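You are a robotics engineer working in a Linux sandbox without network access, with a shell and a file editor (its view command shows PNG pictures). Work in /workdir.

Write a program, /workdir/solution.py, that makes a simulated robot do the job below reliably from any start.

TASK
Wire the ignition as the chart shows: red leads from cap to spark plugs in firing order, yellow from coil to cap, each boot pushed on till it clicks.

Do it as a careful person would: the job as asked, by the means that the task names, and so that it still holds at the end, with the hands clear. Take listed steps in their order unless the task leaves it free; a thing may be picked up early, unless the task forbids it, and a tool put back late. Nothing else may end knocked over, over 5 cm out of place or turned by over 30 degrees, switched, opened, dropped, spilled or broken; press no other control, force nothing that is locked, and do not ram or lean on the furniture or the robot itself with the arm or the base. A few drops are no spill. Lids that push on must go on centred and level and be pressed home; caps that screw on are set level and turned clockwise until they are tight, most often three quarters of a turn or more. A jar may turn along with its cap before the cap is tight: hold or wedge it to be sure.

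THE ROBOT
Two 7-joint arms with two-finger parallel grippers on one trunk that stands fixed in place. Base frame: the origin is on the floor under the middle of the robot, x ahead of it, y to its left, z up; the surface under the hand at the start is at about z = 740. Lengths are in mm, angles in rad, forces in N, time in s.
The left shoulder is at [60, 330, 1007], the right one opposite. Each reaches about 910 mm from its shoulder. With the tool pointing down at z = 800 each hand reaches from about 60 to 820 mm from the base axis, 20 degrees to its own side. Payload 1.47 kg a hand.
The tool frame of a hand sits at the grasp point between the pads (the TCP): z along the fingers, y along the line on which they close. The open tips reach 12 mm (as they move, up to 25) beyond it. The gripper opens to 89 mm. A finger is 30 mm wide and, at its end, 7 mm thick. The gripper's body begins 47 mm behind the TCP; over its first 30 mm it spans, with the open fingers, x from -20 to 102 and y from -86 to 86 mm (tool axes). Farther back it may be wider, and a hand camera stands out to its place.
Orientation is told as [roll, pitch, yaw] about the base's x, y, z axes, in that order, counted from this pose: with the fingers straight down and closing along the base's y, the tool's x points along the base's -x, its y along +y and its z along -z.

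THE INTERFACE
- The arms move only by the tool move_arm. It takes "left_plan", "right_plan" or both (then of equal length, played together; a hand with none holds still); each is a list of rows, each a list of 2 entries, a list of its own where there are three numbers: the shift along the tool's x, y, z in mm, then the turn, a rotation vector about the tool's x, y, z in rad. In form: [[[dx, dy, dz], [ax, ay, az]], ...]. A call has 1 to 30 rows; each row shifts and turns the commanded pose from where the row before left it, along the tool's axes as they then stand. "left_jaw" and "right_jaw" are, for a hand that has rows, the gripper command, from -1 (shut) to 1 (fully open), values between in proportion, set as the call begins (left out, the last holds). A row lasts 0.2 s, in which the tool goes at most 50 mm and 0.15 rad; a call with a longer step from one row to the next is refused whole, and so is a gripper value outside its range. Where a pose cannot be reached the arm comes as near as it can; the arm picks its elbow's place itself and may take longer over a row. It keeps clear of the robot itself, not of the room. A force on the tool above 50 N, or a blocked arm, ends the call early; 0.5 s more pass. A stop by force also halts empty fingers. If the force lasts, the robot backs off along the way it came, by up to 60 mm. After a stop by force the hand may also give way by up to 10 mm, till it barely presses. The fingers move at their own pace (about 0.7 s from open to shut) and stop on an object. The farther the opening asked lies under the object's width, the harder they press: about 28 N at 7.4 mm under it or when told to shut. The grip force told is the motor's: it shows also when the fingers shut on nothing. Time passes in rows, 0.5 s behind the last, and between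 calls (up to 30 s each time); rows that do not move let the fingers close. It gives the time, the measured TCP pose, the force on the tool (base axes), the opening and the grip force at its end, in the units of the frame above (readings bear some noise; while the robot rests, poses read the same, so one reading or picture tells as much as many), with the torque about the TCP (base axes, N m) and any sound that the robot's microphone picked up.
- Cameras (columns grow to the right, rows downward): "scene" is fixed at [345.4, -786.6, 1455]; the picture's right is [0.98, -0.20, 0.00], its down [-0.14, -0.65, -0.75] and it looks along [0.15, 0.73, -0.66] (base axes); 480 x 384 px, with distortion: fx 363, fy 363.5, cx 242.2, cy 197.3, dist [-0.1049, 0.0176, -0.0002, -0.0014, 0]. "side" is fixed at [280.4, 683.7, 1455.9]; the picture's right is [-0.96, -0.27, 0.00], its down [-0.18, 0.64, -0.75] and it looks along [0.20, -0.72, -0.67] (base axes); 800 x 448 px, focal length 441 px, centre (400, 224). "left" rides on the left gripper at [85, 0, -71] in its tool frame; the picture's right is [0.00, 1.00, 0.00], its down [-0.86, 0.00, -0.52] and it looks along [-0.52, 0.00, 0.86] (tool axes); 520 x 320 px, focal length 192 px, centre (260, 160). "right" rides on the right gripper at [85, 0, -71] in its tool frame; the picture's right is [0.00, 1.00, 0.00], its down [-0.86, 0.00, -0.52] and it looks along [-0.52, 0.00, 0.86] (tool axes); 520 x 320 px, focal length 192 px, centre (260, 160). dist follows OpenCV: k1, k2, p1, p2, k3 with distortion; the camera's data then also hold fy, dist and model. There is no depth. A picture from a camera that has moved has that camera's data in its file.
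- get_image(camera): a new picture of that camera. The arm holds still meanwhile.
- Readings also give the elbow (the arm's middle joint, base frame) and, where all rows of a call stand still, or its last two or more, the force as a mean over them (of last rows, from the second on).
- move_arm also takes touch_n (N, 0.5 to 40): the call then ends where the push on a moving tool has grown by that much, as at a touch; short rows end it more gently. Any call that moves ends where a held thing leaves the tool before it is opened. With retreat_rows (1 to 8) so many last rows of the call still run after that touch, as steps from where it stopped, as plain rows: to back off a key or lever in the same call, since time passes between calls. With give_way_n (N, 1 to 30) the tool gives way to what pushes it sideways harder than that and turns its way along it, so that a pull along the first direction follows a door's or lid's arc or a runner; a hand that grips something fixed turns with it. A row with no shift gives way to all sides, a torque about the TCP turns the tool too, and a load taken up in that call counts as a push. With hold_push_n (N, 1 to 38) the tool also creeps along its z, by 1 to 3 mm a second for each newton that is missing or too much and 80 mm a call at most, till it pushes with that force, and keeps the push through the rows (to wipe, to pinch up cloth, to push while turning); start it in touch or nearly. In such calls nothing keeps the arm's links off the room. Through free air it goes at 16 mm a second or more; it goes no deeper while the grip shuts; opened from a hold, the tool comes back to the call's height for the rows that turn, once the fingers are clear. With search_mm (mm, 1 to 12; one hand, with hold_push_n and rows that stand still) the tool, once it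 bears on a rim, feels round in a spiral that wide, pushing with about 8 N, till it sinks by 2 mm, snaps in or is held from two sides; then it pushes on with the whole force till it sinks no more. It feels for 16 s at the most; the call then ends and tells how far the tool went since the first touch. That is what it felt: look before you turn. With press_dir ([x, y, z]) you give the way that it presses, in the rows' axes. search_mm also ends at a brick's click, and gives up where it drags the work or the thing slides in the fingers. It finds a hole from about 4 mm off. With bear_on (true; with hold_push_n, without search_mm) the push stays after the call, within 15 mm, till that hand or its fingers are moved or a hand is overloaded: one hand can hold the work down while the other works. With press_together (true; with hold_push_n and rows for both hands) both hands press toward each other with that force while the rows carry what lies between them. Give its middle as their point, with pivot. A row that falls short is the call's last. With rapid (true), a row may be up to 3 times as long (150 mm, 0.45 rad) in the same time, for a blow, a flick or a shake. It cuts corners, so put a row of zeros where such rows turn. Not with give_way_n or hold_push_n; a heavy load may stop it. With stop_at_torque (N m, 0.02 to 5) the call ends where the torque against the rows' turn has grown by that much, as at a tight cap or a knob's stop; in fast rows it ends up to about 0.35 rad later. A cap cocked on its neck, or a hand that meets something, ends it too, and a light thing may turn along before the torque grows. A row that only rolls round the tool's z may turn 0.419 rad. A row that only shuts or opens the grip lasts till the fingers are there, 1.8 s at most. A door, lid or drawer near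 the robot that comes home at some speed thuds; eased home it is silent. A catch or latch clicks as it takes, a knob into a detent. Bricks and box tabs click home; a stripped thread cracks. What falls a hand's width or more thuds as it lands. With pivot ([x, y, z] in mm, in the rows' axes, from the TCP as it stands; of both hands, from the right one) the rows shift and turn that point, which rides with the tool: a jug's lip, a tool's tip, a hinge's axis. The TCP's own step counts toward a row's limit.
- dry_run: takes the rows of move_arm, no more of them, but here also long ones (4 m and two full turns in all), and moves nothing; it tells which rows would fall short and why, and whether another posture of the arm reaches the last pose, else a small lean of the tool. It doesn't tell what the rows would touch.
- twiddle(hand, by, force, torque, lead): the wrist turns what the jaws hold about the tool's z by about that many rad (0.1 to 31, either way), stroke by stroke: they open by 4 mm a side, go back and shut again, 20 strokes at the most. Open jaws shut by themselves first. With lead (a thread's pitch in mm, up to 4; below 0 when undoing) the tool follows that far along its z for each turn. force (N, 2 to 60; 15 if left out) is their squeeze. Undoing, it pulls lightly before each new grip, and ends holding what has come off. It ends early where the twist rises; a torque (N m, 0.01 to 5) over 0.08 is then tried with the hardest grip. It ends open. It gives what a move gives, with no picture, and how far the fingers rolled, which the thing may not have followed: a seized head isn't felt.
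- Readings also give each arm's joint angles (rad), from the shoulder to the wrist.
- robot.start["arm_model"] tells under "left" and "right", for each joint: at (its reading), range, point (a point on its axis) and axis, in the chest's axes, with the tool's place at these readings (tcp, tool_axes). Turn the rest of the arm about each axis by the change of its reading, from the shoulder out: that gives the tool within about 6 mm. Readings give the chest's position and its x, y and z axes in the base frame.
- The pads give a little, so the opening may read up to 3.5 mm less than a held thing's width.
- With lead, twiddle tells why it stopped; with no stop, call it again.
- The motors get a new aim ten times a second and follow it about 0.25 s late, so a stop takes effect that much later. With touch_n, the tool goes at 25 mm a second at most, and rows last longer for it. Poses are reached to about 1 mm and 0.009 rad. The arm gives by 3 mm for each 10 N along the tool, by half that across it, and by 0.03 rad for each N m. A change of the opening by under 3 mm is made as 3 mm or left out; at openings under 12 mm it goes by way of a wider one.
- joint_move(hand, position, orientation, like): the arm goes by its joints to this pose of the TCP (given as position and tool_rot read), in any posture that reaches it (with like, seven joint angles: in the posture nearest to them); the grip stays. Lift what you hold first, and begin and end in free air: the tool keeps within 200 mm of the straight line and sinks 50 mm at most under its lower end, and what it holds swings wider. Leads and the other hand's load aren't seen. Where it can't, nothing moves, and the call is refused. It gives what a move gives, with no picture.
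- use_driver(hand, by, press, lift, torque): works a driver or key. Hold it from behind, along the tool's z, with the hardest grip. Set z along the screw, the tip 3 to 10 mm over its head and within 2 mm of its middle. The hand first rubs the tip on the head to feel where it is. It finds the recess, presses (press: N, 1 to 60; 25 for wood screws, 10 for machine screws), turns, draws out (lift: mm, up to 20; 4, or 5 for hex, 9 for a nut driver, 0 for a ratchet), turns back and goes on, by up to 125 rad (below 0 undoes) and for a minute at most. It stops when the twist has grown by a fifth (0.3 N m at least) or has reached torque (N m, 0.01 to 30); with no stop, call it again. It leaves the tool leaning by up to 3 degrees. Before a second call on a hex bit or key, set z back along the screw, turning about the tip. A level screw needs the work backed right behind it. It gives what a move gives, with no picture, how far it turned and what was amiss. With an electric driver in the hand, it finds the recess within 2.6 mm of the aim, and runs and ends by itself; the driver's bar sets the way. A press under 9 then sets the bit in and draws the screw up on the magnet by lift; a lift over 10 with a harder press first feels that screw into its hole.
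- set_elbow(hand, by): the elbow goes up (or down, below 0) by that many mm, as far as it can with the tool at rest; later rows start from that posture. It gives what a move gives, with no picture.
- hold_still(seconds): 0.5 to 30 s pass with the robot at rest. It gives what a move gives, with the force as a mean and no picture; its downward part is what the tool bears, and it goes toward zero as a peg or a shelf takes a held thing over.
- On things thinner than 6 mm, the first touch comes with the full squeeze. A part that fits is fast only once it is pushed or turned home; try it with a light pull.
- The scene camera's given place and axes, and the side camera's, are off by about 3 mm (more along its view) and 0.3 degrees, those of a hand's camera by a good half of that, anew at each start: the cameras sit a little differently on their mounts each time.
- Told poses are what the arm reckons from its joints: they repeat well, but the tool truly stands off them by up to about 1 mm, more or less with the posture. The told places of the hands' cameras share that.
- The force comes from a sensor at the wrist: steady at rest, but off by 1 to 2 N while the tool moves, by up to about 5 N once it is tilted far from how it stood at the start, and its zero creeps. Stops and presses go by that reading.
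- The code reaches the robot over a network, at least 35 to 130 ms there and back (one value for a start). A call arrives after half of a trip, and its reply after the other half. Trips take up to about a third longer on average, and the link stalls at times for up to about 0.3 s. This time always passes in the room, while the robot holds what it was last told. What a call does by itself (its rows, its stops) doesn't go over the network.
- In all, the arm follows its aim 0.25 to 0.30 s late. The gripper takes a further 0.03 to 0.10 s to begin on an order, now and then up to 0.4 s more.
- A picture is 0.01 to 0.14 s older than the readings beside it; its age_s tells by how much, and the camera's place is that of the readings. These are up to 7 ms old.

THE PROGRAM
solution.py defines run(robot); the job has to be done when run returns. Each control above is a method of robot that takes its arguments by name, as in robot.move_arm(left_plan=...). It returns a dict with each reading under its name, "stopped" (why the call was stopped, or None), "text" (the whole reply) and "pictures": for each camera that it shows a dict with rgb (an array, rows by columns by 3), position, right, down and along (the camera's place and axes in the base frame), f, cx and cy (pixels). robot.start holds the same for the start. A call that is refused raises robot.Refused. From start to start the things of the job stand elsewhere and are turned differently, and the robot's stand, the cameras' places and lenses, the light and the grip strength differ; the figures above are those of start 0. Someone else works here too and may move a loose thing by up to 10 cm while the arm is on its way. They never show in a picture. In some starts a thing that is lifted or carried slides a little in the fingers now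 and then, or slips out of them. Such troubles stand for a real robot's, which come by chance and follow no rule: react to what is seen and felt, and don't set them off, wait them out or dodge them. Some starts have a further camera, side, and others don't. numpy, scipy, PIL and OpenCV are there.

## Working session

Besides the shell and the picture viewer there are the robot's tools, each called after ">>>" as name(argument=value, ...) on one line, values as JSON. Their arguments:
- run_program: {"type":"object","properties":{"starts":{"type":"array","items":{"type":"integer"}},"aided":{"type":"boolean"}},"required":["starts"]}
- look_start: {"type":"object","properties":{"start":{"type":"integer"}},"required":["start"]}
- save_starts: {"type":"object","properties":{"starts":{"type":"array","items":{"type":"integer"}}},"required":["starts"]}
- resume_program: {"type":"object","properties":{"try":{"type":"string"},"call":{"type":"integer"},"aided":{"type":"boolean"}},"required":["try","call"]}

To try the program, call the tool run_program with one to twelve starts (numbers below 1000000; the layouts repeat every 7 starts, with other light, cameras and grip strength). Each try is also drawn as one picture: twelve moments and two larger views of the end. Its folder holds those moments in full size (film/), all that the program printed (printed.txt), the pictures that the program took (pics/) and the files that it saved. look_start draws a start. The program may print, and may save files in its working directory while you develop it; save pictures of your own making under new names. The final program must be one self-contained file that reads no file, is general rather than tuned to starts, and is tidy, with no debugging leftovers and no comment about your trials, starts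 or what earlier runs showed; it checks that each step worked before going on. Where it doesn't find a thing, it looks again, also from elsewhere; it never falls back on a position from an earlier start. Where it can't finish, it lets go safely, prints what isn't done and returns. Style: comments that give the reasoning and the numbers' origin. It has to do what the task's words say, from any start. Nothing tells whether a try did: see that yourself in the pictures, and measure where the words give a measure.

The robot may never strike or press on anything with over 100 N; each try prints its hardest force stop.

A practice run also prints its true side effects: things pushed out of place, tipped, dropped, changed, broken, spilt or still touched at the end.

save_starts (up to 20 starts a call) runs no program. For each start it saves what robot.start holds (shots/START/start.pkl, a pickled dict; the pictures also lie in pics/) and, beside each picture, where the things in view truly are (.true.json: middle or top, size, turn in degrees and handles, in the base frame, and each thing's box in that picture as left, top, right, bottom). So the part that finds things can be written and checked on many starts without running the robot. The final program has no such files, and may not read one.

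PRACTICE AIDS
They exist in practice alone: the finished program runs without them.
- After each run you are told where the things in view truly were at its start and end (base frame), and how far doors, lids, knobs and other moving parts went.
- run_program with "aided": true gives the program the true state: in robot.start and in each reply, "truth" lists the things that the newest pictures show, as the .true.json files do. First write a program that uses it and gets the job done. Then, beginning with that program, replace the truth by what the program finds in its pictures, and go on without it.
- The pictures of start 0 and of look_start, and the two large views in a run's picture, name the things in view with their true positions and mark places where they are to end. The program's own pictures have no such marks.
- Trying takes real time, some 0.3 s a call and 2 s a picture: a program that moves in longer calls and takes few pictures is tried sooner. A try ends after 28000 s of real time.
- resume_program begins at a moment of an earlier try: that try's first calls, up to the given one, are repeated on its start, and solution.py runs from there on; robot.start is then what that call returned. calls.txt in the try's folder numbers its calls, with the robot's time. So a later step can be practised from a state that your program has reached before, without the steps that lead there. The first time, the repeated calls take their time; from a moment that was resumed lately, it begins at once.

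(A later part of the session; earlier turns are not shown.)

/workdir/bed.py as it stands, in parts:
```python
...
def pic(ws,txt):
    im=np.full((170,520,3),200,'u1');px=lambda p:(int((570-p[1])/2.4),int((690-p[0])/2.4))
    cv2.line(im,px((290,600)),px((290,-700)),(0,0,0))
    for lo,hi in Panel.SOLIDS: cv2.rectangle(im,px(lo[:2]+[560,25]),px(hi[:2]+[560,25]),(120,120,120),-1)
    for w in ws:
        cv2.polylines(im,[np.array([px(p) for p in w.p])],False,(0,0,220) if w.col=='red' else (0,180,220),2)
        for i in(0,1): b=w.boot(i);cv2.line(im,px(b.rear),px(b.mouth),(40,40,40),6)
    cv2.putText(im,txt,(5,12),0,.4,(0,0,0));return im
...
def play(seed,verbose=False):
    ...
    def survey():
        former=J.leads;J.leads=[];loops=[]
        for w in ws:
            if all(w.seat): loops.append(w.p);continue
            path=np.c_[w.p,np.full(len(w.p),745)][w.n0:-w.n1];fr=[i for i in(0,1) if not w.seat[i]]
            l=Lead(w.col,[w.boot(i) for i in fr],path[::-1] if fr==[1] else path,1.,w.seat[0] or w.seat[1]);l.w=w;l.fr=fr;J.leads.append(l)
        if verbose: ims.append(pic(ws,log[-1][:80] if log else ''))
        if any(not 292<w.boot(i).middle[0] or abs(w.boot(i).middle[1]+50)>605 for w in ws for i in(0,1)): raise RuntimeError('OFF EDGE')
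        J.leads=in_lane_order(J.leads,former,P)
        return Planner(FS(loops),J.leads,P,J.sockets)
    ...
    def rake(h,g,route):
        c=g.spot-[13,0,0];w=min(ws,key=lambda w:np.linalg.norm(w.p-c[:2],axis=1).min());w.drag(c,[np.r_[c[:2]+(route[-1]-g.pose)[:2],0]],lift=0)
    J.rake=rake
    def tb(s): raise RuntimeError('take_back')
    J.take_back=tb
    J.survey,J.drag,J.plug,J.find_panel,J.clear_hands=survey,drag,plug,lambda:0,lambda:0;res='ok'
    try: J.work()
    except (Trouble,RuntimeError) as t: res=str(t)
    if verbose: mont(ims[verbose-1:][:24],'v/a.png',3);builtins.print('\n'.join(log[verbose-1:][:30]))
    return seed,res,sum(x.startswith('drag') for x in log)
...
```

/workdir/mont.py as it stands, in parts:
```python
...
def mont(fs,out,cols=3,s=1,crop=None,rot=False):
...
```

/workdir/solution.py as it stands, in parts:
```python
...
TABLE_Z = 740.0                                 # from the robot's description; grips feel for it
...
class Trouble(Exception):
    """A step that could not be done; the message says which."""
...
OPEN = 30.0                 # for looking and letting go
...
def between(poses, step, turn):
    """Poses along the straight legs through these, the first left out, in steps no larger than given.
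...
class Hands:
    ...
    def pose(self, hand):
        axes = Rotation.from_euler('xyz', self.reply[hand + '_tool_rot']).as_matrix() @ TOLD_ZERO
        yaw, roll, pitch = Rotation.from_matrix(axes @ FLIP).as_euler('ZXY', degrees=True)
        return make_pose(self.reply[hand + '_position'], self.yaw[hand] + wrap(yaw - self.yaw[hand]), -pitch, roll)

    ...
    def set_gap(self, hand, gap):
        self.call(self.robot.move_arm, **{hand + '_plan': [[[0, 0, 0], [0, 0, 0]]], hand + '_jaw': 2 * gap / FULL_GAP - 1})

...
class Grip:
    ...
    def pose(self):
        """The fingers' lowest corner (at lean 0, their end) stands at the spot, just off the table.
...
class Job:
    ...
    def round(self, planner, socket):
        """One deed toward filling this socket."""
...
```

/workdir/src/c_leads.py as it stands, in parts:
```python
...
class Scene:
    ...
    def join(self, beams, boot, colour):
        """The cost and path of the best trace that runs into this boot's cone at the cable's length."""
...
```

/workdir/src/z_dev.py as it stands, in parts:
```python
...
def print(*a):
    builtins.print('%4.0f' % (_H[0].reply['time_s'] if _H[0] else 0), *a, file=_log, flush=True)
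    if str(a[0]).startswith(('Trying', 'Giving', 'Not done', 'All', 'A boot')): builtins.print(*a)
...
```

```bash
cd /workdir && python3 - <<'P'
s=open('bed.py').read()
s=s.replace("    if verbose: mont(","    if verbose<0: builtins.print('\\n'.join(x[:130] for x in log[verbose-4:]));return ims[verbose:],res\n    if verbose: mont(")
s=s.replace("if verbose: ims.append(pic(ws,log[-1][:80] if log else ''))","if verbose and not(log and log[-1].startswith('Trying again: the lead') and log[-2].startswith('Trying')): ims.append(pic(ws,log[-1][:80] if log else ''))")
open('bed.py','w').write(s)
P
cat > t18.py <<'P'
from bed import *
I=[]
for seed in map(int,sys.argv[2:]):
    ims,res=play(seed,-int(sys.argv[1]));builtins.print('==',seed,res);I+=ims
mont(I,'v/a.png',3)
P
TR=1 python3 t18.py 6 116 140 152 164 | grep -v 'cannot be gr'
```

```text
plug [('right', 'plug 4', array([ 471., -434.,  749.]), -80)]
plug [('left', 'cap tower for plug 2', array([332., 118., 749.]), 92)]
plug [('right', 'plug 2', array([ 329., -349.,  749.]), -94)]
drag  left red short [535. 126.] by Hook None  [534.  90.] 0 58.0 [467.  90. 766.   0.  58.   0.]
plug [('left', 'cap tower for plug 4', array([477., 130., 749.]), 84)]
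plug [('right', 'plug 4', array([ 478., -431.,  749.]), -81)]
plug [('left', 'cap tower for plug 2', array([424., 125., 749.]), 92)]
Trying again: slipped
plug [('left', 'cap tower for plug 2', array([440., 115., 749.]), 80)]
plug [('right', 'plug 2', array([ 424., -380.,  749.]), -84)]
Trying again: slipped
== 140 take_back
drag  left yellow short [529. 319.] by Grip short  [528. 322.] 104 0.0 [346. 493. 768. 123.   0.   0.]
plug [('left', 'cap tower for plug 4', array([484., 118., 749.]), 88)]
plug [('right', 'plug 4', array([ 471., -433.,  749.]), -79)]
plug [('left', 'cap tower for plug 2', array([424., 125., 749.]), 93)]
plug [('right', 'plug 2', array([ 424., -380.,  749.]), -84)]
Trying again: slipped
drag  left yellow short [540. 162.] by Grip None  [515. 209.] 118 0.0 [524. 215. 766. 123.   0.   0.]
== 152 take_back
drag  right red long [ 378. -381.] by Grip long  [ 378. -385.] -89 0.0 [ 378. -419.  768.  -90.    0.    0.]
drag  left red short [467. 101.] by Grip short  [476. 116.] 62 0.0 [378. 143. 768.  90.   0.   0.]
plug [('left', 'cap tower for plug 3', array([378., 125., 749.]), 92)]
Trying again: moved
```

View /workdir/v/a.png

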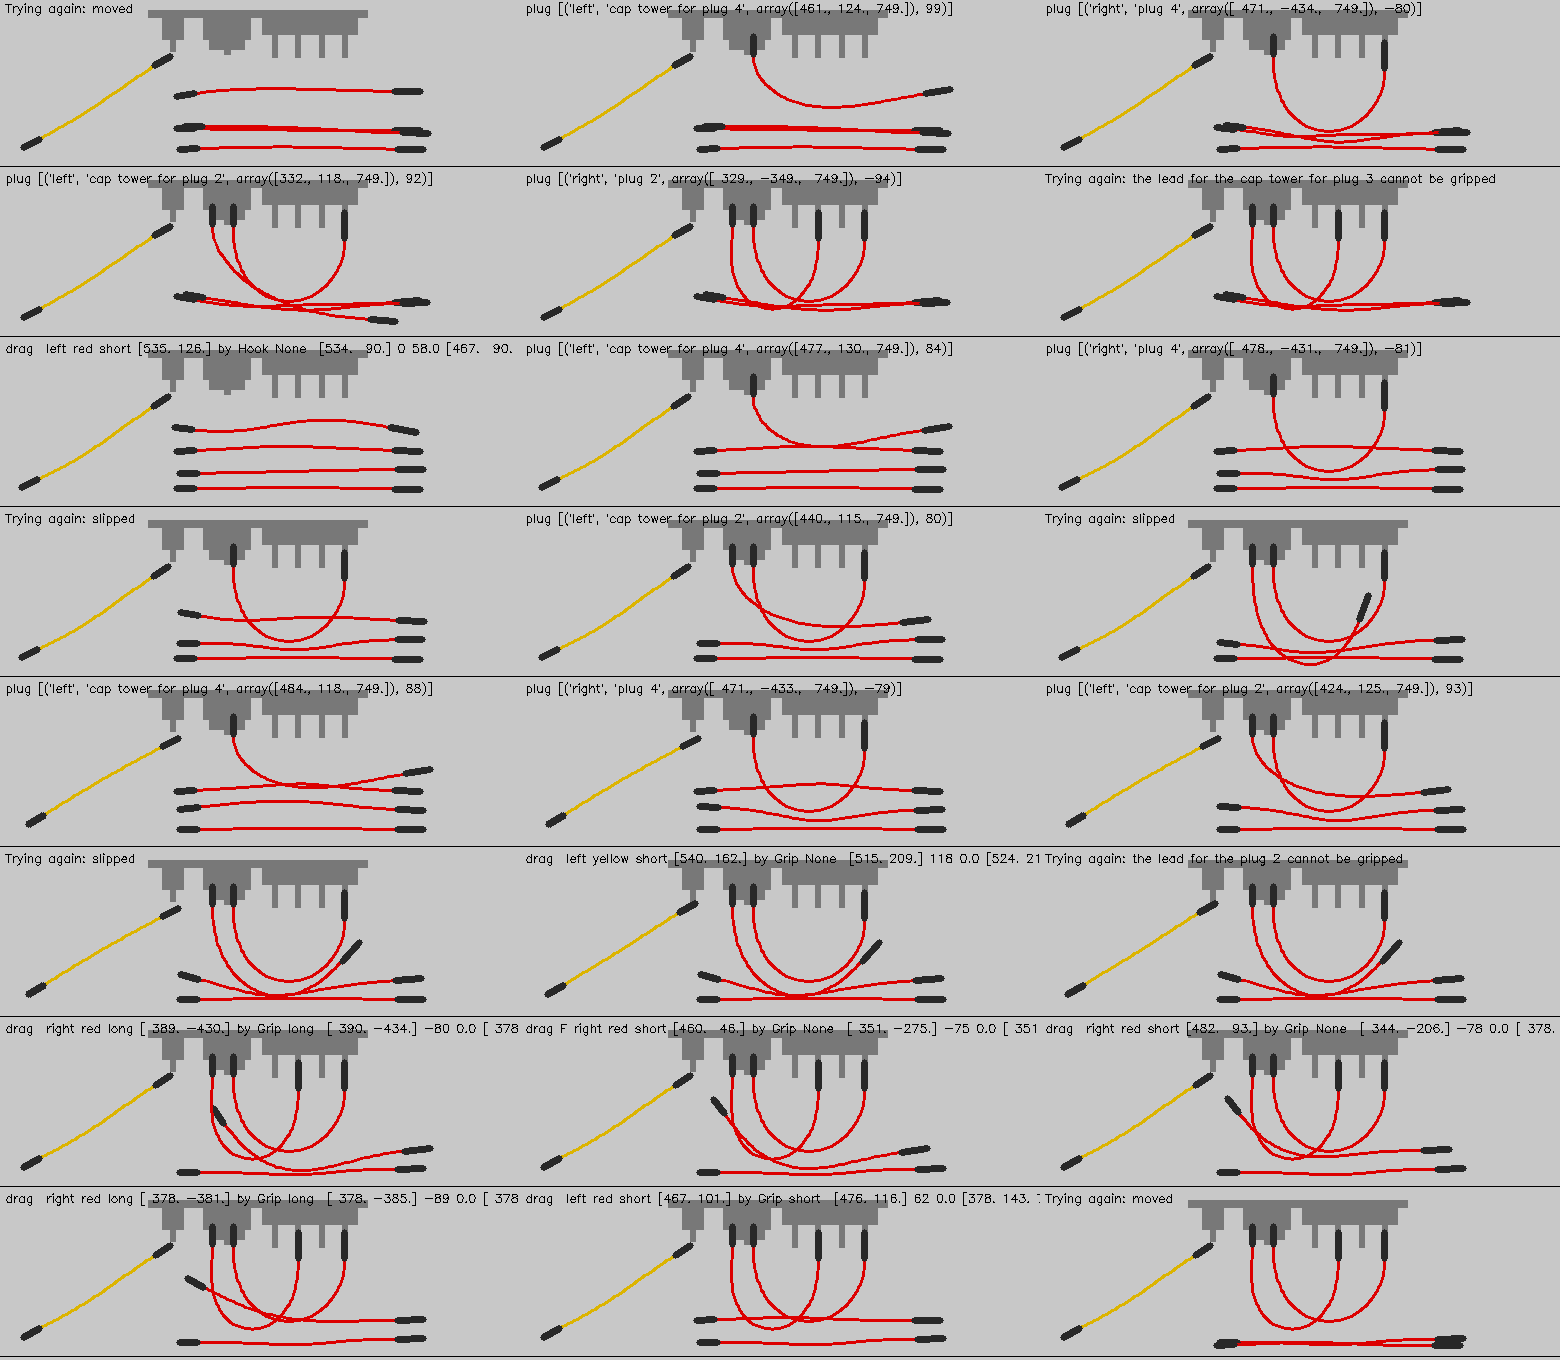

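```bash
cd /workdir && cat > exp16.py <<'P'
# stress test: let go of a carried boot at a random point
_travel = Job.travel; _R = [None, set()]
P_DROP = {25.0: 0.3, 12.0: 0.12}
def travel(self, routes, **o):
    if _R[0] is None: _R[0] = np.random.default_rng(int(self.hands.reply['time_s'] * 1000))
    r = _R[0]; key = sum(s.filled for s in self.sockets)
    if self.carried and set(routes) <= set(self.carried) and key not in _R[1] and r.random() < P_DROP.get(o.get('step'), 0) and self.hands.pose(list(routes)[0])[2] > TABLE_Z + 45:
        _R[1].add(key); f = r.uniform(0.3, 1); part = {}
        for h, route in routes.items():
            path = between([self.hands.pose(h), *route], 10, 4); part[h] = path[:max(int(f * len(path)), 1)][::-3][::-1]
        _travel(self, part, **o); h = r.choice(list(self.carried))
        print('   DROP', h, key, self.hands.pose(h)); builtins.print('DROP at', round(self.hands.reply['time_s']), h, key, self.hands.pose(h).round())
        self.hands.set_gap(h, OPEN); self.hands.set_gap(h, 0)
        raise Trouble('dropped on purpose')
    return _travel(self, routes, **o)
Job.travel = travel
P
cat src/[a-z]_*.py exp16.py > solution.py
```

```text
(no output)
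```

>>> run_program(starts=[0,1,3,4,5,6], aided=true)

```text
start 0: the program ran to its end; ended at 1325 s after 808 calls; force stops 0; side effects: none; picture: runs/026_start0/film.png
truly, at the start (base frame, mm): red plug lead middle [321.0, 55.0, 745.0]; short boot middle [326.0, 315.0, 750.0], turned 179.0 degrees; long boot middle [315.0, -214.0, 749.0], turned -1.0 degrees; red plug lead middle [376.0, -128.0, 745.0]; short boot middle [380.0, 132.0, 750.0], turned 179.0 degrees; long boot middle [372.0, -397.0, 749.0], turned -1.0 degrees; red plug lead middle [530.0, 45.0, 745.0]; short boot middle [528.0, 305.0, 750.0], turned 179.0 degrees; long boot middle [529.0, -225.0, 749.0], turned 0.0 degrees; red plug lead middle [489.0, -101.0, 745.0]; short boot middle [549.0, 151.0, 750.0], turned -29.0 degrees; long boot middle [432.0, -364.0, 749.0], turned 168.0 degrees; yellow coil lead middle [579.0, 119.0, 745.0]; short boot middle [613.0, 301.0, 750.0], turned -9.0 degrees; short boot middle [546.0, -63.0, 750.0], turned 167.0 degrees
truly, at the end (base frame, mm): red plug lead middle [432.0, -16.0, 798.0]; short boot middle [570.0, 41.0, 859.0], turned 84.0 degrees; long boot middle [558.0, -90.0, 801.0], turned -95.0 degrees; red plug lead middle [436.0, -98.0, 790.0]; short boot middle [570.0, -11.0, 838.0], turned 94.0 degrees; long boot middle [558.0, -202.0, 802.0], turned 90.0 degrees; red plug lead middle [435.0, -34.0, 781.0]; short boot middle [570.0, 60.0, 809.0], turned -90.0 degrees; long boot middle [558.0, -146.0, 802.0], turned -86.0 degrees; red plug lead middle [443.0, -116.0, 767.0]; short boot middle [570.0, 11.0, 788.0], turned 80.0 degrees; long boot middle [558.0, -258.0, 802.0], turned -180.0 degrees; yellow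 coil lead middle [465.0, 92.0, 813.0]; short boot middle [564.0, 155.0, 802.0], turned -90.0 degrees; short boot middle [558.0, 25.0, 823.0], turned -89.0 degrees
DROP at 698 left 0 [463.  56. 889.  58.  30.   7.]
Trying again: dropped on purpose
DROP at 866 right 3 [ 414. -294.  890.  -58.   30.   -0.]
Trying again: dropped on purpose
DROP at 1101 left 8 [494. 155. 870.   0.  15.   0.]
Trying again: dropped on purpose
DROP at 1170 right 9 [486. -13. 898. -10.  15.  19.]
Trying again: dropped on purpose

start 1: the program ran to its end; ended at 1015 s after 590 calls; force stops 1, the hardest at 56 N; side effects: none; picture: runs/026_start1/film.png
truly, at the start (base frame, mm): red plug lead middle [321.0, 43.0, 745.0]; short boot middle [320.0, 303.0, 750.0], turned 180.0 degrees; long boot middle [322.0, -226.0, 749.0], turned 0.0 degrees; red plug lead middle [388.0, -134.0, 745.0]; short boot middle [379.0, 126.0, 750.0], turned -178.0 degrees; long boot middle [397.0, -403.0, 749.0], turned 2.0 degrees; red plug lead middle [547.0, 92.0, 745.0]; short boot middle [527.0, 352.0, 750.0], turned -178.0 degrees; long boot middle [560.0, -176.0, 749.0], turned -3.0 degrees; red plug lead middle [542.0, 34.0, 747.0]; short boot middle [629.0, 278.0, 750.0], turned 157.0 degrees; long boot middle [486.0, -229.0, 749.0], turned -8.0 degrees; yellow coil lead middle [522.0, 15.0, 748.0]; short boot middle [502.0, 199.0, 750.0], turned -174.0 degrees; short boot middle [539.0, -169.0, 750.0], turned -1.0 degrees
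truly, at the end (base frame, mm): red plug lead middle [315.0, 184.0, 745.0]; short boot middle [327.0, 443.0, 750.0], turned -3.0 degrees; long boot middle [356.0, -76.0, 749.0], turned -156.0 degrees; red plug lead middle [433.0, -94.0, 795.0]; short boot middle [569.0, -10.0, 838.0], turned -89.0 degrees; long boot middle [559.0, -202.0, 802.0], turned -91.0 degrees; red plug lead middle [438.0, -119.0, 777.0]; short boot middle [567.0, 10.0, 789.0], turned 94.0 degrees; long boot middle [559.0, -257.0, 802.0], turned 92.0 degrees; red plug lead middle [432.0, -39.0, 783.0]; short boot middle [569.0, 60.0, 809.0], turned -81.0 degrees; long boot middle [558.0, -146.0, 802.0], turned -90.0 degrees; yellow coil lead middle [437.0, 345.0, 746.0]; short boot middle [334.0, 499.0, 751.0], turned 12.0 degrees; short boot middle [529.0, 185.0, 751.0], turned -133.0 degrees
DROP at 606 right 1 [ 440. -259.  853.    1.   30.    0.]
Trying again: dropped on purpose
DROP at 843 right 7 [ 355. -282.  890.  -73.   30.   -0.]
Trying again: dropped on purpose
Trying again: the lead for the plug 1 is not to be seen
Trying again: the lead for the plug 1 is not to be seen
Trying again: the lead for the cap tower for plug 1 cannot be gripped
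Trying again: the lead for the cap tower for plug 1 cannot be gripped
Trying again: the lead for the cap tower for plug 1 cannot be gripped
Trying again: the lead for the cap tower for plug 1 cannot be gripped
Trying again: the lead for the cap tower for plug 1 cannot be gripped
Trying again: the lead for the cap tower for plug 1 cannot be gripped
Trying again: the lead for the cap tower for plug 1 cannot be gripped
Giving up: the lead for the cap tower for plug 1 cannot be gripped
Not done: no boot on the cap tower for plug 1
Not done: no boot on the plug 1
Not done: no boot on the coil
Not done: no boot on the cap's middle tower

start 3: the program ran to its end; ended at 803 s after 473 calls; force stops 0; side effects: ig lead1 b on the floor; ig lead1 a is still touched; picture: runs/026_start3/film.png
truly, at the start (base frame, mm): red plug lead middle [319.0, 9.0, 745.0]; short boot middle [317.0, 269.0, 750.0], turned -180.0 degrees; long boot middle [321.0, -260.0, 749.0], turned 1.0 degrees; red plug lead middle [375.0, -91.0, 745.0]; short boot middle [384.0, 169.0, 750.0], turned 178.0 degrees; long boot middle [367.0, -360.0, 749.0], turned -2.0 degrees; red plug lead middle [562.0, -98.0, 745.0]; short boot middle [571.0, 162.0, 750.0], turned 178.0 degrees; long boot middle [552.0, -367.0, 749.0], turned -4.0 degrees; red plug lead middle [461.0, -13.0, 745.0]; short boot middle [463.0, 247.0, 750.0], turned 180.0 degrees; long boot middle [461.0, -282.0, 749.0], turned 0.0 degrees; yellow coil lead middle [529.0, -76.0, 745.0]; short boot middle [516.0, 109.0, 750.0], turned 7.0 degrees; short boot middle [537.0, -261.0, 750.0], turned 5.0 degrees
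truly, at the end (base frame, mm): red plug lead middle [435.0, -101.0, 789.0]; short boot middle [570.0, -10.0, 838.0], turned 70.0 degrees; long boot middle [560.0, -202.0, 802.0], turned -93.0 degrees; red plug lead middle [240.0, -56.0, 65.0]; short boot middle [96.0, 46.0, 151.0], turned -133.0 degrees; long boot middle [374.0, 80.0, 9.0], turned 160.0 degrees; red plug lead middle [442.0, -120.0, 774.0]; short boot middle [570.0, 11.0, 788.0], turned -91.0 degrees; long boot middle [560.0, -258.0, 802.0], turned -89.0 degrees; red plug lead middle [436.0, -31.0, 776.0]; short boot middle [570.0, 61.0, 809.0], turned 75.0 degrees; long boot middle [559.0, -146.0, 802.0], turned -97.0 degrees; yellow coil lead middle [448.0, 353.0, 745.0]; short boot middle [338.0, 501.0, 749.0], turned 33.0 degrees; short boot middle [569.0, 213.0, 749.0], turned -136.0 degrees
DROP at 414 left 2 [439.  88. 889.  61.  30.   0.]
Trying again: dropped on purpose
DROP at 554 right 3 [ 429. -233.  890.  -34.   30.    0.]
Trying again: dropped on purpose
DROP at 635 left 4 [466. -10. 866.   1.  30.  -0.]
Trying again: dropped on purpose
DROP at 693 right 5 [ 381. -307.  890.  -50.   30.   -0.]
Trying again: dropped on purpose
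Trying again: the lead for the cap tower for plug 1 is not to be seen
Trying again: the lead for the cap tower for plug 1 is not to be seen
Trying again: the lead for the cap tower for plug 1 is not to be seen
Trying again: the lead for the cap tower for plug 1 is not to be seen
Trying again: the lead for the cap tower for plug 1 is not to be seen
Trying again: the lead for the cap tower for plug 1 is not to be seen
Trying again: the lead for the cap tower for plug 1 is not to be seen
Giving up: the lead for the cap tower for plug 1 is not to be seen
Not done: no boot on the cap tower for plug 1
Not done: no boot on the plug 1
Not done: no boot on the coil
Not done: no boot on the cap's middle tower

start 4: the program ran to its end; ended at 797 s after 467 calls; force stops 0; side effects: ig lead0 a on the floor; ig lead0 b on the floor; ig lead3 a on the floor; ig lead3 b on the floor; picture: runs/026_start4/film.png
truly, at the start (base frame, mm): red plug lead middle [341.0, 123.0, 745.0]; short boot middle [344.0, 383.0, 750.0], turned 179.0 degrees; long boot middle [337.0, -146.0, 749.0], turned -1.0 degrees; red plug lead middle [415.0, -154.0, 745.0]; short boot middle [405.0, 106.0, 750.0], turned -178.0 degrees; long boot middle [427.0, -422.0, 749.0], turned 2.0 degrees; red plug lead middle [462.0, 20.0, 747.0]; short boot middle [405.0, 273.0, 749.0], turned 7.0 degrees; long boot middle [556.0, -231.0, 750.0], turned -140.0 degrees; red plug lead middle [532.0, 45.0, 748.0]; short boot middle [575.0, 300.0, 750.0], turned 177.0 degrees; long boot middle [456.0, -213.0, 749.0], turned -20.0 degrees; yellow coil lead middle [536.0, 61.0, 745.0]; short boot middle [466.0, 231.0, 750.0], turned -154.0 degrees; short boot middle [580.0, -118.0, 750.0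], turned 9.0 degrees
truly, at the end (base frame, mm): red plug lead middle [193.0, -440.0, 5.0]; short boot middle [411.0, -421.0, 9.0], turned -62.0 degrees; long boot middle [63.0, -263.0, 9.0], turned 4.0 degrees; red plug lead middle [434.0, -34.0, 780.0]; short boot middle [570.0, 60.0, 810.0], turned 94.0 degrees; long boot middle [558.0, -146.0, 802.0], turned -97.0 degrees; red plug lead middle [441.0, -122.0, 776.0]; short boot middle [570.0, 10.0, 789.0], turned -88.0 degrees; long boot middle [560.0, -258.0, 802.0], turned -87.0 degrees; red plug lead middle [235.0, 362.0, 6.0]; short boot middle [52.0, 187.0, 10.0], turned 118.0 degrees; long boot middle [340.0, 600.0, 10.0], turned -5.0 degrees; yellow coil lead middle [439.0, 348.0, 745.0]; short boot middle [339.0, 504.0, 750.0], turned 36.0 degrees; short boot middle [535.0, 189.0, 750.0], turned 32.0 degrees
DROP at 440 right 1 [ 456. -310.  890.  -22.   30.    0.]
Trying again: dropped on purpose
DROP at 547 right 3 [ 440. -147.  871.    0.   30.    0.]
Trying again: dropped on purpose
Trying again: the lead for the plug 2 cannot be gripped
Trying again: the lead for the plug 2 cannot be gripped
Trying again: the lead for the plug 2 cannot be gripped
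Trying again: the lead for the cap tower for plug 3 is not to be seen
Trying again: the lead for the cap tower for plug 3 is not to be seen
Trying again: the lead for the cap tower for plug 3 is not to be seen
Trying again: the lead for the cap tower for plug 3 is not to be seen
Trying again: the lead for the cap tower for plug 3 is not to be seen
Trying again: the lead for the cap tower for plug 3 is not to be seen
Trying again: the lead for the cap tower for plug 3 is not to be seen
Giving up: the lead for the cap tower for plug 3 is not to be seen
Not done: no boot on the cap tower for plug 3
Not done: no boot on the plug 3
Not done: no boot on the cap tower for plug 1
Not done: no boot on the plug 1
Not done: no boot on the coil
Not done: no boot on the cap's middle tower

start 5: the program ran to its end; ended at 605 s after 400 calls; force stops 0; side effects: ig lead0 a on the floor; ig lead0 b on the floor; picture: runs/026_start5/film.png
truly, at the start (base frame, mm): red plug lead middle [323.0, -75.0, 745.0]; short boot middle [320.0, 185.0, 750.0], turned -180.0 degrees; long boot middle [327.0, -344.0, 749.0], turned 1.0 degrees; red plug lead middle [367.0, -98.0, 745.0]; short boot middle [372.0, 162.0, 750.0], turned 179.0 degrees; long boot middle [363.0, -367.0, 749.0], turned -1.0 degrees; red plug lead middle [428.0, -84.0, 745.0]; short boot middle [416.0, 175.0, 750.0], turned -175.0 degrees; long boot middle [434.0, -353.0, 749.0], turned 1.0 degrees; red plug lead middle [541.0, -117.0, 745.0]; short boot middle [449.0, 125.0, 749.0], turned -153.0 degrees; long boot middle [595.0, -379.0, 749.0], turned 6.0 degrees; yellow coil lead middle [551.0, 119.0, 745.0]; short boot middle [498.0, 296.0, 750.0], turned -161.0 degrees; short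 boot middle [595.0, -60.0, 750.0], turned 13.0 degrees
truly, at the end (base frame, mm): red plug lead middle [240.0, 395.0, 7.0]; short boot middle [45.0, 280.0, 11.0], turned 90.0 degrees; long boot middle [277.0, 624.0, 9.0], turned 20.0 degrees; red plug lead middle [435.0, -93.0, 788.0]; short boot middle [570.0, -10.0, 837.0], turned -13.0 degrees; long boot middle [559.0, -202.0, 802.0], turned -92.0 degrees; red plug lead middle [435.0, -42.0, 773.0]; short boot middle [570.0, 60.0, 809.0], turned 74.0 degrees; long boot middle [558.0, -146.0, 801.0], turned -116.0 degrees; red plug lead middle [443.0, -117.0, 766.0]; short boot middle [570.0, 11.0, 788.0], turned 86.0 degrees; long boot middle [559.0, -258.0, 801.0], turned 100.0 degrees; yellow coil lead middle [436.0, 339.0, 745.0]; short boot middle [338.0, 496.0, 750.0], turned 29.0 degrees; short boot middle [543.0, 188.0, 750.0], turned -145.0 degrees
DROP at 218 left 0 [462.  76. 890.  83.  30.   4.]
Trying again: dropped on purpose
DROP at 363 right 3 [ 430. -232.  890.  -32.   30.    0.]
Trying again: dropped on purpose
DROP at 536 right 7 [440. -91. 871.   0.  30.  -0.]
Trying again: dropped on purpose
Trying again: the lead for the plug 1 is not to be seen
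Trying again: the lead for the plug 1 is not to be seen
Trying again: the lead for the cap tower for plug 1 is not to be seen
Trying again: the lead for the cap tower for plug 1 is not to be seen
Trying again: the lead for the cap tower for plug 1 is not to be seen
Trying again: the lead for the cap tower for plug 1 is not to be seen
Trying again: the lead for the cap tower for plug 1 is not to be seen
Trying again: the lead for the cap tower for plug 1 is not to be seen
Trying again: the lead for the cap tower for plug 1 is not to be seen
Giving up: the lead for the cap tower for plug 1 is not to be seen
Not done: no boot on the cap tower for plug 1
Not done: no boot on the plug 1
Not done: no boot on the coil
Not done: no boot on the cap's middle tower

start 6: the program ran to its end; ended at 1468 s after 820 calls; force stops 0; side effects: none; picture: runs/026_start6/film.png
truly, at the start (base frame, mm): red plug lead middle [347.0, 41.0, 745.0]; short boot middle [373.0, 300.0, 750.0], turned 174.0 degrees; long boot middle [321.0, -227.0, 749.0], turned -6.0 degrees; red plug lead middle [397.0, -94.0, 745.0]; short boot middle [395.0, 166.0, 750.0], turned -179.0 degrees; long boot middle [401.0, -363.0, 749.0], turned 1.0 degrees; red plug lead middle [422.0, 29.0, 745.0]; short boot middle [423.0, 289.0, 750.0], turned 180.0 degrees; long boot middle [422.0, -240.0, 749.0], turned 0.0 degrees; red plug lead middle [537.0, -144.0, 745.0]; short boot middle [552.0, 116.0, 750.0], turned 177.0 degrees; long boot middle [523.0, -412.0, 749.0], turned -3.0 degrees; yellow coil lead middle [598.0, 142.0, 745.0]; short boot middle [569.0, 325.0, 750.0], turned 9.0 degrees; short boot middle [626.0, -41.0, 750.0], turned -171.0 degrees
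truly, at the end (base frame, mm): red plug lead middle [441.0, -123.0, 771.0]; short boot middle [569.0, 10.0, 789.0], turned 93.0 degrees; long boot middle [558.0, -258.0, 802.0], turned 90.0 degrees; red plug lead middle [433.0, -38.0, 781.0]; short boot middle [570.0, 59.0, 809.0], turned -93.0 degrees; long boot middle [558.0, -146.0, 801.0], turned 81.0 degrees; red plug lead middle [340.0, 32.0, 736.0]; short boot middle [379.0, 262.0, 751.0], turned -143.0 degrees; long boot middle [202.0, -111.0, 629.0], turned 8.0 degrees; red plug lead middle [421.0, -150.0, 747.0]; short boot middle [376.0, 105.0, 750.0], turned 13.0 degrees; long boot middle [432.0, -418.0, 751.0], turned -177.0 degrees; yellow coil lead middle [448.0, 330.0, 745.0]; short boot middle [347.0, 485.0, 750.0], turned 38.0 degrees; short boot middle [552.0, 177.0, 750.0], turned -149.0 degrees
DROP at 306 left 0 [468.  52. 891.  53.  30.  10.]
Trying again: dropped on purpose
Trying again: a finger landed on something
Trying again: a finger landed on something
Trying again: a finger landed on something
Trying again: a finger landed on something
Trying again: the lead for the cap tower for plug 2 cannot be gripped
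Trying again: the lead for the cap tower for plug 2 cannot be gripped
Trying again: the lead for the cap tower for plug 2 cannot be gripped
Trying again: the lead for the cap tower for plug 2 cannot be gripped
Trying again: the lead for the cap tower for plug 2 cannot be gripped
Trying again: the lead for the cap tower for plug 2 cannot be gripped
Trying again: the boot is no longer where it was
Trying again: a finger landed on something
Trying again: a finger landed on something
Giving up: too many tries
Not done: no boot on the cap tower for plug 3
Not done: no boot on the plug 3
Not done: no boot on the cap tower for plug 1
Not done: no boot on the plug 1
Not done: no boot on the coil
Not done: no boot on the cap's middle tower
```

```bash
cd /workdir && ls && wc -l src/*.py && cat mk.sh lg.sh rs.sh && ls runs 2>/dev/null | tail -30
```

```text
__pycache__
bed.py
dev.py
ed.py
exp1.py
exp10.py
exp11.py
exp12.py
exp13.py
exp14.py
exp15.py
exp16.py
exp2.py
exp3.py
exp4.py
exp5.py
exp6.py
exp7.py
exp8.py
exp9.py
geo.py
kin.py
lg.sh
lib0.py
lib1.py
mk.sh
mont.py
old
pics
rs.sh
runs
shots
solution.py
src
start0
sv.py
t1.py
t10.py
t11.py
t12.py
t13.py
t14.py
t15.py
t16.py
t17.py
t18.py
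t2.py
t3.py
t4.py
t5.py
t6.py
t7.py
t8.py
t9.py
tri.py
v
  129 src/a_base.py
  172 src/b_panel.py
  260 src/c_leads.py
  220 src/d_hands.py
  289 src/e_plan.py
  392 src/f_job.py
   78 src/z_dev.py
 1540 total
#!/bin/sh
cd /workdir; if [ "$1" = final ]; then cat src/[a-y]_*.py > solution.py; else cat src/[a-z]_*.py > solution.py; fi; python3 -m py_compile solution.py && wc -l solution.py
#!/bin/sh
# lg.sh RUN FROM TO
awk -v a=${2:-0} -v b=${3:-9999} '$1>=a && $1<=b' runs/$1*/log.txt | sed 's/stopped in row [0-9]* //; s/the force on the tool changed by as much as was asked; the commanded pose now lies on the row.s line, as far along as the tool got/touch/; s/np.float64//g; s/array//g' | cut -c1-${4:-215}
#!/bin/bash
# rs.sh RUN TIME [extra.py]: build solution.py to resume at the round that began at or just before TIME
cd /workdir
python3 - "$@" <<'P'
import sys,glob,ast
d=glob.glob(f'runs/{sys.argv[1]}*')[0]; T=float(sys.argv[2])
st=[ast.literal_eval(l.split('STATE')[1].strip()) for l in open(d+'/state.txt')]
s=[x for x in st if x['t']<=T+0.5][-1]
calls=[l.split() for l in open(d+'/calls.txt')]
n=[int(c[0]) for c in calls if float(c[1])<=s['t']+0.051][-1]
src=''.join(open(f).read() for f in sorted(glob.glob('src/[a-z]_*.py')))+'\nRESUME = '+repr(s)+'\n'
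if len(sys.argv)>3: src+=open(sys.argv[3]).read()
open('solution.py','w').write(src); print(d,'call',n,s)
P
python3 -m py_compile solution.py
015_start2
016_start0
016_start2
017_start0
018_start0
019_start20
019_start21
019_start22
019_start23
019_start24
019_start25
019_start26
020_start21
021_start21
022_start21
023_start21
024_start27
024_start28
024_start29
024_start30
024_start31
024_start32
024_start33
025_start2
026_start0
026_start1
026_start3
026_start4
026_start5
026_start6
```

```bash
cd /workdir && cat src/a_base.py src/b_panel.py
```

```text
"""Wires the ignition trainer: four red leads from cap to plugs, the yellow one from cap to coil.

The chart reads "Firing order 1-3-4-2, clockwise from the white mark. Long boots go on the plugs."
The hand cameras find the panel and trace the leads on the table. Boots that lie badly are first
dragged into the open. Then one boot at a time is gripped from above and behind and pushed on
until it clicks. Lengths are in mm, forces in N and angles in degrees, in the base frame.
"""
import itertools
from collections import Counter
from contextlib import suppress
from dataclasses import dataclass, replace
from functools import cached_property

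import cv2
import numpy as np
from scipy.optimize import linear_sum_assignment, minimize
from scipy.spatial import cKDTree
from scipy.spatial.transform import Rotation

FIRING_ORDER = (1, 3, 4, 2)
TABLE_Z = 740.0                                 # from the robot's description; grips feel for it
UP = np.array([0.0, 0.0, 1.0])

# Sizes of the leads, measured on the parts. A boot is a tube with a 9 mm cone toward its cable.
BOOT_LENGTH = {'short': 44.0, 'long': 62.0}
BOOT_RADIUS = {'short': 9.5, 'long': 8.7}
BOOT_DEPTH = {'short': 20.0, 'long': 39.0}      # how far a seated boot covers its terminal
CONE = 9.0
CABLE_RADIUS = 3.5
CABLE_LENGTH = {'red': 481.0, 'yellow': 331.0}  # what shows between the two boots


class Trouble(Exception):
    """A step that could not be done; the message says which."""


def unit(v):
    v = np.asarray(v, float)
    return v / np.maximum(np.linalg.norm(v, axis=-1, keepdims=True), 1e-9)


def heading(yaw):
    """Level unit vector(s) at this yaw."""
    a = np.radians(yaw)
    return np.stack([np.cos(a), np.sin(a), np.zeros_like(a)], -1)


def yaw_of(v):
    return np.degrees(np.arctan2(v[..., 1], v[..., 0]))


def wrap(angle):
    return (angle + 180.0) % 360.0 - 180.0


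def grid(*axes):
    """All combinations of the axes' values, one to a row."""
    return np.stack(np.meshgrid(*axes, indexing='ij'), -1).reshape(-1, len(axes))


def blur(image, sigma):
    return cv2.GaussianBlur(image, (0, 0), sigma)


def lookup(image, u, v, outside=0.0):
    """Bilinear values of an image at any array of pixel places."""
    count = u.size
    places = np.zeros((2, -(-count // 1024) * 1024), np.float32)    # remap takes no very long rows
    places[0, :count], places[1, :count] = u.ravel(), v.ravel()
    values = cv2.remap(image, places[0].reshape(-1, 1024), places[1].reshape(-1, 1024),
                       cv2.INTER_LINEAR, borderValue=(outside,) * 4)
    return values.reshape((-1,) + image.shape[2:])[:count].reshape(u.shape + image.shape[2:])


# ---------------------------------------------------------------------------------- pictures

class View:
    """A hand camera's picture, with colours taken relative to the table's own."""

    FINGER_ROW = 176        # the finger tips reach up to this row of the picture

    def __init__(self, picture, side_shift=0.0):
        self.axes = np.array([picture['right'], picture['down'], picture['along']], float)
        self.position = np.array(picture['position'], float) + side_shift * self.axes[0]
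        self.f = picture['f']
        self.centre = np.array([picture['cx'], picture['cy']]) - 0.5
        rgb = np.asarray(picture['rgb'], np.float32)
        self.width = rgb.shape[1]
        spots = grid(np.arange(310, 600, 8.0), np.arange(-500, 500, 8.0), [TABLE_Z])
        spots = spots[self.sees(spots)]
        table = self.at(rgb, spots) if len(spots) > 50 else rgb[:self.FINGER_ROW].reshape(-1, 3)
        self.rgb = rgb / np.maximum(np.median(table, axis=0), 1).astype(np.float32)

    def project(self, points):
        local = (points - self.position) @ self.axes.T
        pixel = self.f * local[..., :2] / np.maximum(local[..., 2:], 1.0) + self.centre
        return pixel[..., 0], pixel[..., 1]

    def ray(self, u, v):
        return unit(np.append((np.array([u, v]) - self.centre) / self.f, 1.0) @ self.axes)

    def at(self, image, points, outside=0.0):
        return lookup(image, *self.project(points), outside)

    def sees(self, points):
        """Which points lie in the picture and not behind its fingers."""
        return self.shows(*self.project(points))

    def shows(self, u, v):
        # The half-shut fingers fill a wedge that is 96 pixels wide at their tips.
        beside = (np.abs(u - self.centre[0]) > 48 + v - self.FINGER_ROW) & (v < 270)
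        return (u > 1) & (u < self.width - 2) & (v > 1) & ((v < self.FINGER_ROW) | beside)


def camera_side_shift(pictures):
    """How far a hand camera sits to the right of its told place, from where the fingers mirror.

    Of pictures from different poses the brightest value of each pixel is kept, which wipes out
    dark things behind the fingers. The rows used show the pads, about 108 mm from the lens.
    """
    red = np.max([np.asarray(p['rgb'], np.float32)[180:215, :, 0] for p in pictures], axis=0)
    edges = np.abs(cv2.Sobel(blur(red, 1.0), cv2.CV_32F, 1, 0))
    rows, offsets = np.meshgrid(np.arange(edges.shape[0]), np.arange(10, 60, 0.5))
    middle = pictures[0]['cx'] - 0.5
    shifts = np.arange(-12, 12, 0.1)
    match = [np.sum(lookup(edges, middle + s - offsets, rows) * lookup(edges, middle + s + offsets, rows))
             for s in shifts]
    return -shifts[np.argmax(match)] * 108.0 / pictures[0]['f']


# ---------------------------------------------------------------------------------- the panel

@dataclass(eq=False)
class Socket:
    name: str
    tip: np.ndarray         # the terminal's free end
    boot: str               # the kind of boot that belongs on it
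    colour: str
    hand: str               # the hand that does this best
    roll: float = 0.0       # how far to the right of straight above that hand has to come in
    stand_off: float = 70.0     # how far before the tip the boot comes down
    filled: bool = False
    mate: 'Socket' = None   # where the lead's other end belongs

    def rear(self, panel):
        """Where the cable leaves a boot that is seated here."""
        return self.tip + (BOOT_DEPTH[self.boot] - BOOT_LENGTH[self.boot]) * panel.axes[0]


class Panel:
    """The trainer's place. Its own frame has the origin on the table under the tip of the cap's
    middle tower, x along the terminals into the panel, and y to the left. The sizes were measured
    on the trainer; its place, its turn and the turn of the cap come from the pictures."""

    CAP_HEIGHT, TOWER_CIRCLE, TOWER_X, CAP_FACE_X = 84.0, 38.0, 12.0, 37.5
    MIDDLE = np.array([0.0, 0.0, CAP_HEIGHT])
    COIL = np.array([6.0, 130.0, 63.0])
    PLUGS = np.array([[-9.0, -115.0 - 56.0 * k, 62.3] for k in range(4)])   # numbered from the cap
    BRASS = np.array([2.6, 0.0, 0.8])       # where a brass terminal shows brightest, from its end

    # Boxes (low corner, high corner) round all that is fixed: board, head, plugs, cap, coil.
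    SOLIDS = np.array([
        [(88, -336, 0), (105, 188, 150)],
        [(48, -314, 40), (88, -84, 90)],
        *[[tip - (0, 6, 6), tip + (57, 6, 6)] for tip in PLUGS],
        [(36, -56, 30), (88, 56, 140)],
        [(11, -42, 43), (36, 42, 127)],
        [(-1, -7, 78), (36, 7, 92)],
        [(36, 104, 39), (88, 156, 91)],
        [(7, 123, 58), (36, 137, 72)],
    ], float)

    def __init__(self, x, y, yaw, z=TABLE_Z, mark=0.0):
        self.origin = np.array([x, y, z], float)
        self.yaw, self.mark = yaw, mark
        self.axes = np.array([heading(yaw), heading(yaw + 90.0), UP])

    def world(self, local):
        return self.origin + np.asarray(local, float) @ self.axes

    def local(self, points):
        return (points - self.origin) @ self.axes.T

    def towers(self):
        """The outer towers' tips in the panel's frame, clockwise from the marked one."""
        a = np.radians(self.mark - 90.0 * np.arange(4))
        return np.stack([np.full(4, self.TOWER_X), self.TOWER_CIRCLE * np.sin(a),
                         self.CAP_HEIGHT + self.TOWER_CIRCLE * np.cos(a)], -1)

    def sockets(self):
        """The ten sockets in the order of work: the red leads one by one, then the yellow from the coil.

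        The hand comes from above, so the outer towers are filled from the bottom up. To the middle one
        it then passes between the top two, close to the cap, where their cables still run straight."""
        pairs = [[Socket(f'cap tower for plug {number}', self.world(tower), 'short', 'red', 'left'),
                  Socket(f'plug {number}', self.world(self.PLUGS[number - 1]), 'long', 'red', 'right')]
                 for number, tower in zip(FIRING_ORDER, self.towers())]
        pairs.sort(key=lambda pair: pair[0].tip[2])
        # The fingers clear the middle tower when it stands 47 degrees off their way to the lowest one.
        _, left, up = self.MIDDLE - self.local(pairs[0][0].tip)
        slant = np.degrees(np.arctan2(left, up))
        pairs[0][0].roll = np.copysign(47, slant) - slant
        pairs.append([Socket('coil', self.world(self.COIL), 'short', 'yellow', 'left', stand_off=30.0),
                      Socket("cap's middle tower", self.world(self.MIDDLE), 'short', 'yellow', 'right', 55 - (self.mark + 10) % 90, 10.0)])
        for first, second in pairs:
            first.mate, second.mate = second, first
        return sum(pairs, [])

    def solids(self, sockets):
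        """The fixed boxes and those of the seated boots, in the panel's frame."""
        boxes = list(self.SOLIDS)
        for socket in sockets:
            if socket.filled:
                rear, r = self.local(socket.rear(self)), BOOT_RADIUS[socket.boot]
                boxes.append([rear - [0, r, r], rear + [BOOT_LENGTH[socket.boot], r, r]])
        return np.array(boxes)

    def plug_score(self, view):
        """How well the plugs' white insulators (10 wide, from 11.5 behind the tip) stand out where they should."""
        axis = self.PLUGS[:, None] + np.outer([15, 21, 27, 33], [1, 0, 0])

        def white(points):
            return view.at(view.white, self.world(points))

        off = view.panel_pixel * 1.2 + 1.0      # probes lie this far to each side of an edge
        sides = sum(white(axis + [0, s * (5 - off), 0]) - white(axis + [0, s * (5 + off), 0]) for s in (1, -1))
        ends = white(self.PLUGS + [11.5 + off, 0, 0]) - white(self.PLUGS + [11.5 - off, 0, 0])
        return float(np.sum((sides.mean(1) / 2 + ends / 2) * view.sees(self.world(self.PLUGS))))

    def body_score(self, view):
        """How well the dark cap (108 wide) and coil (50 wide) stand out along their flanks."""
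        flanks = np.array([[x, y + side * half, z] for y, z, half in ((0, self.CAP_HEIGHT, 54), (*self.COIL[1:], 25))
                           for x in (48, 60) for side in (1, -1)], float)
        out = np.outer([4, -4] * 4, [0, 1, 0])
        return float(np.mean(view.at(view.white, self.world(flanks + out)) - view.at(view.white, self.world(flanks - out))))

    def brass_score(self, view, tips):
        spots = self.world(np.asarray(tips) + self.BRASS)
        return float(np.sum(view.at(view.brass, spots) * view.sees(spots)))

    def score(self, view, with_towers=False):
        tips = [self.MIDDLE, self.COIL] + list(self.towers() if with_towers else [])
        return self.plug_score(view) + 4 * self.body_score(view) + self.brass_score(view, tips)


def add_panel_maps(view):
    """Maps of what marks the panel: white porcelain, and brass spots about 6 mm wide."""
    red, green, blue = cv2.split(view.rgb)
    view.white = blur(np.minimum(red, blue), 0.7)
    yellow = green - blue + 0.3 * green
    view.panel_pixel = (view.position[2] - TABLE_Z - Panel.CAP_HEIGHT) / view.f     # mm
    size = 2.5 / view.panel_pixel
    view.brass = 4.0 * (blur(yellow, 0.7 * size) - blur(yellow, 1.8 * size))


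def spot_panel(views):
    """A first guess of the panel from afar, or None. The cap is the largest dark red thing."""
    for view in views:
        add_panel_maps(view)
    guesses = []
    for view in views:
        red, green, _ = cv2.split(blur(view.rgb, 1.0))
        capish = blur(((red > 1.35 * green) & (red < 1.0)).astype(np.float32), 10.0)
        ray = view.ray(*cv2.minMaxLoc(capish)[3])
        cap = view.position + ray * (TABLE_Z + Panel.CAP_HEIGHT - view.position[2]) / ray[2]
        guesses += [Panel(*(cap + dx * heading(yaw) + dy * heading(yaw + 90))[:2], yaw)
                    for yaw, dx, dy in grid(np.arange(-30, 31, 2), np.arange(-60, -35, 6), np.arange(-24, 25, 4))]
    scores = [sum(panel.score(view) for view in views) for panel in guesses]
    # Each plug and brass tip in its place adds about a half to a view's score.
    return guesses[np.argmax(scores)] if max(scores) > 2.0 * len(views) else None


def fit_panel(guess, views):
    """The panel that best explains close pictures of it, or None if it does not show in them."""
    for view in views:
        add_panel_maps(view)

    def cost(p, with_towers=False):
        return -sum(Panel(*p).score(view, with_towers) for view in views)

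    def descend(p, with_towers):
        simplex = np.vstack([p, p + np.diag([2, 2, 1, 2, 4][:len(p)])])
        return minimize(cost, p, (with_towers,), 'Nelder-Mead', options={'initial_simplex': simplex, 'xatol': 0.03})

    starts = grid(guess.origin[0] + np.arange(-12, 13, 4), guess.origin[1] + np.arange(-6, 7, 3),
                  guess.yaw + np.arange(-4.5, 5, 1.5), [TABLE_Z])
    place = min((descend(p, False) for p in sorted(starts, key=cost)[:4]), key=lambda fit: fit.fun).x
    # The towers repeat every quarter turn; which one bears the mark is settled afterwards.
    turned = min((np.append(place, turn) for turn in range(0, 90, 3)), key=lambda p: cost(p, True))
    descent = descend(turned, True).x
    panel = Panel(*descent)

    # The mark is a white ring of 11 mm radius on the cap's face, round the foot of one tower.
    a = np.radians(np.arange(0, 360, 10))
    ring = np.stack([np.full(len(a), Panel.CAP_FACE_X - Panel.TOWER_X), 11 * np.sin(a), 11 * np.cos(a)], -1)
    rings = panel.world(panel.towers()[:, None] + ring)
    whiteness = sum(np.median(view.at(view.white, rings), axis=1) for view in views)
    panel.mark -= 90.0 * np.argmax(whiteness)
    clear_mark = whiteness.max() > 1.4 * np.sort(whiteness)[-2]
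    return panel if clear_mark and -cost(descent, True) > 4.0 * len(views) else None
```

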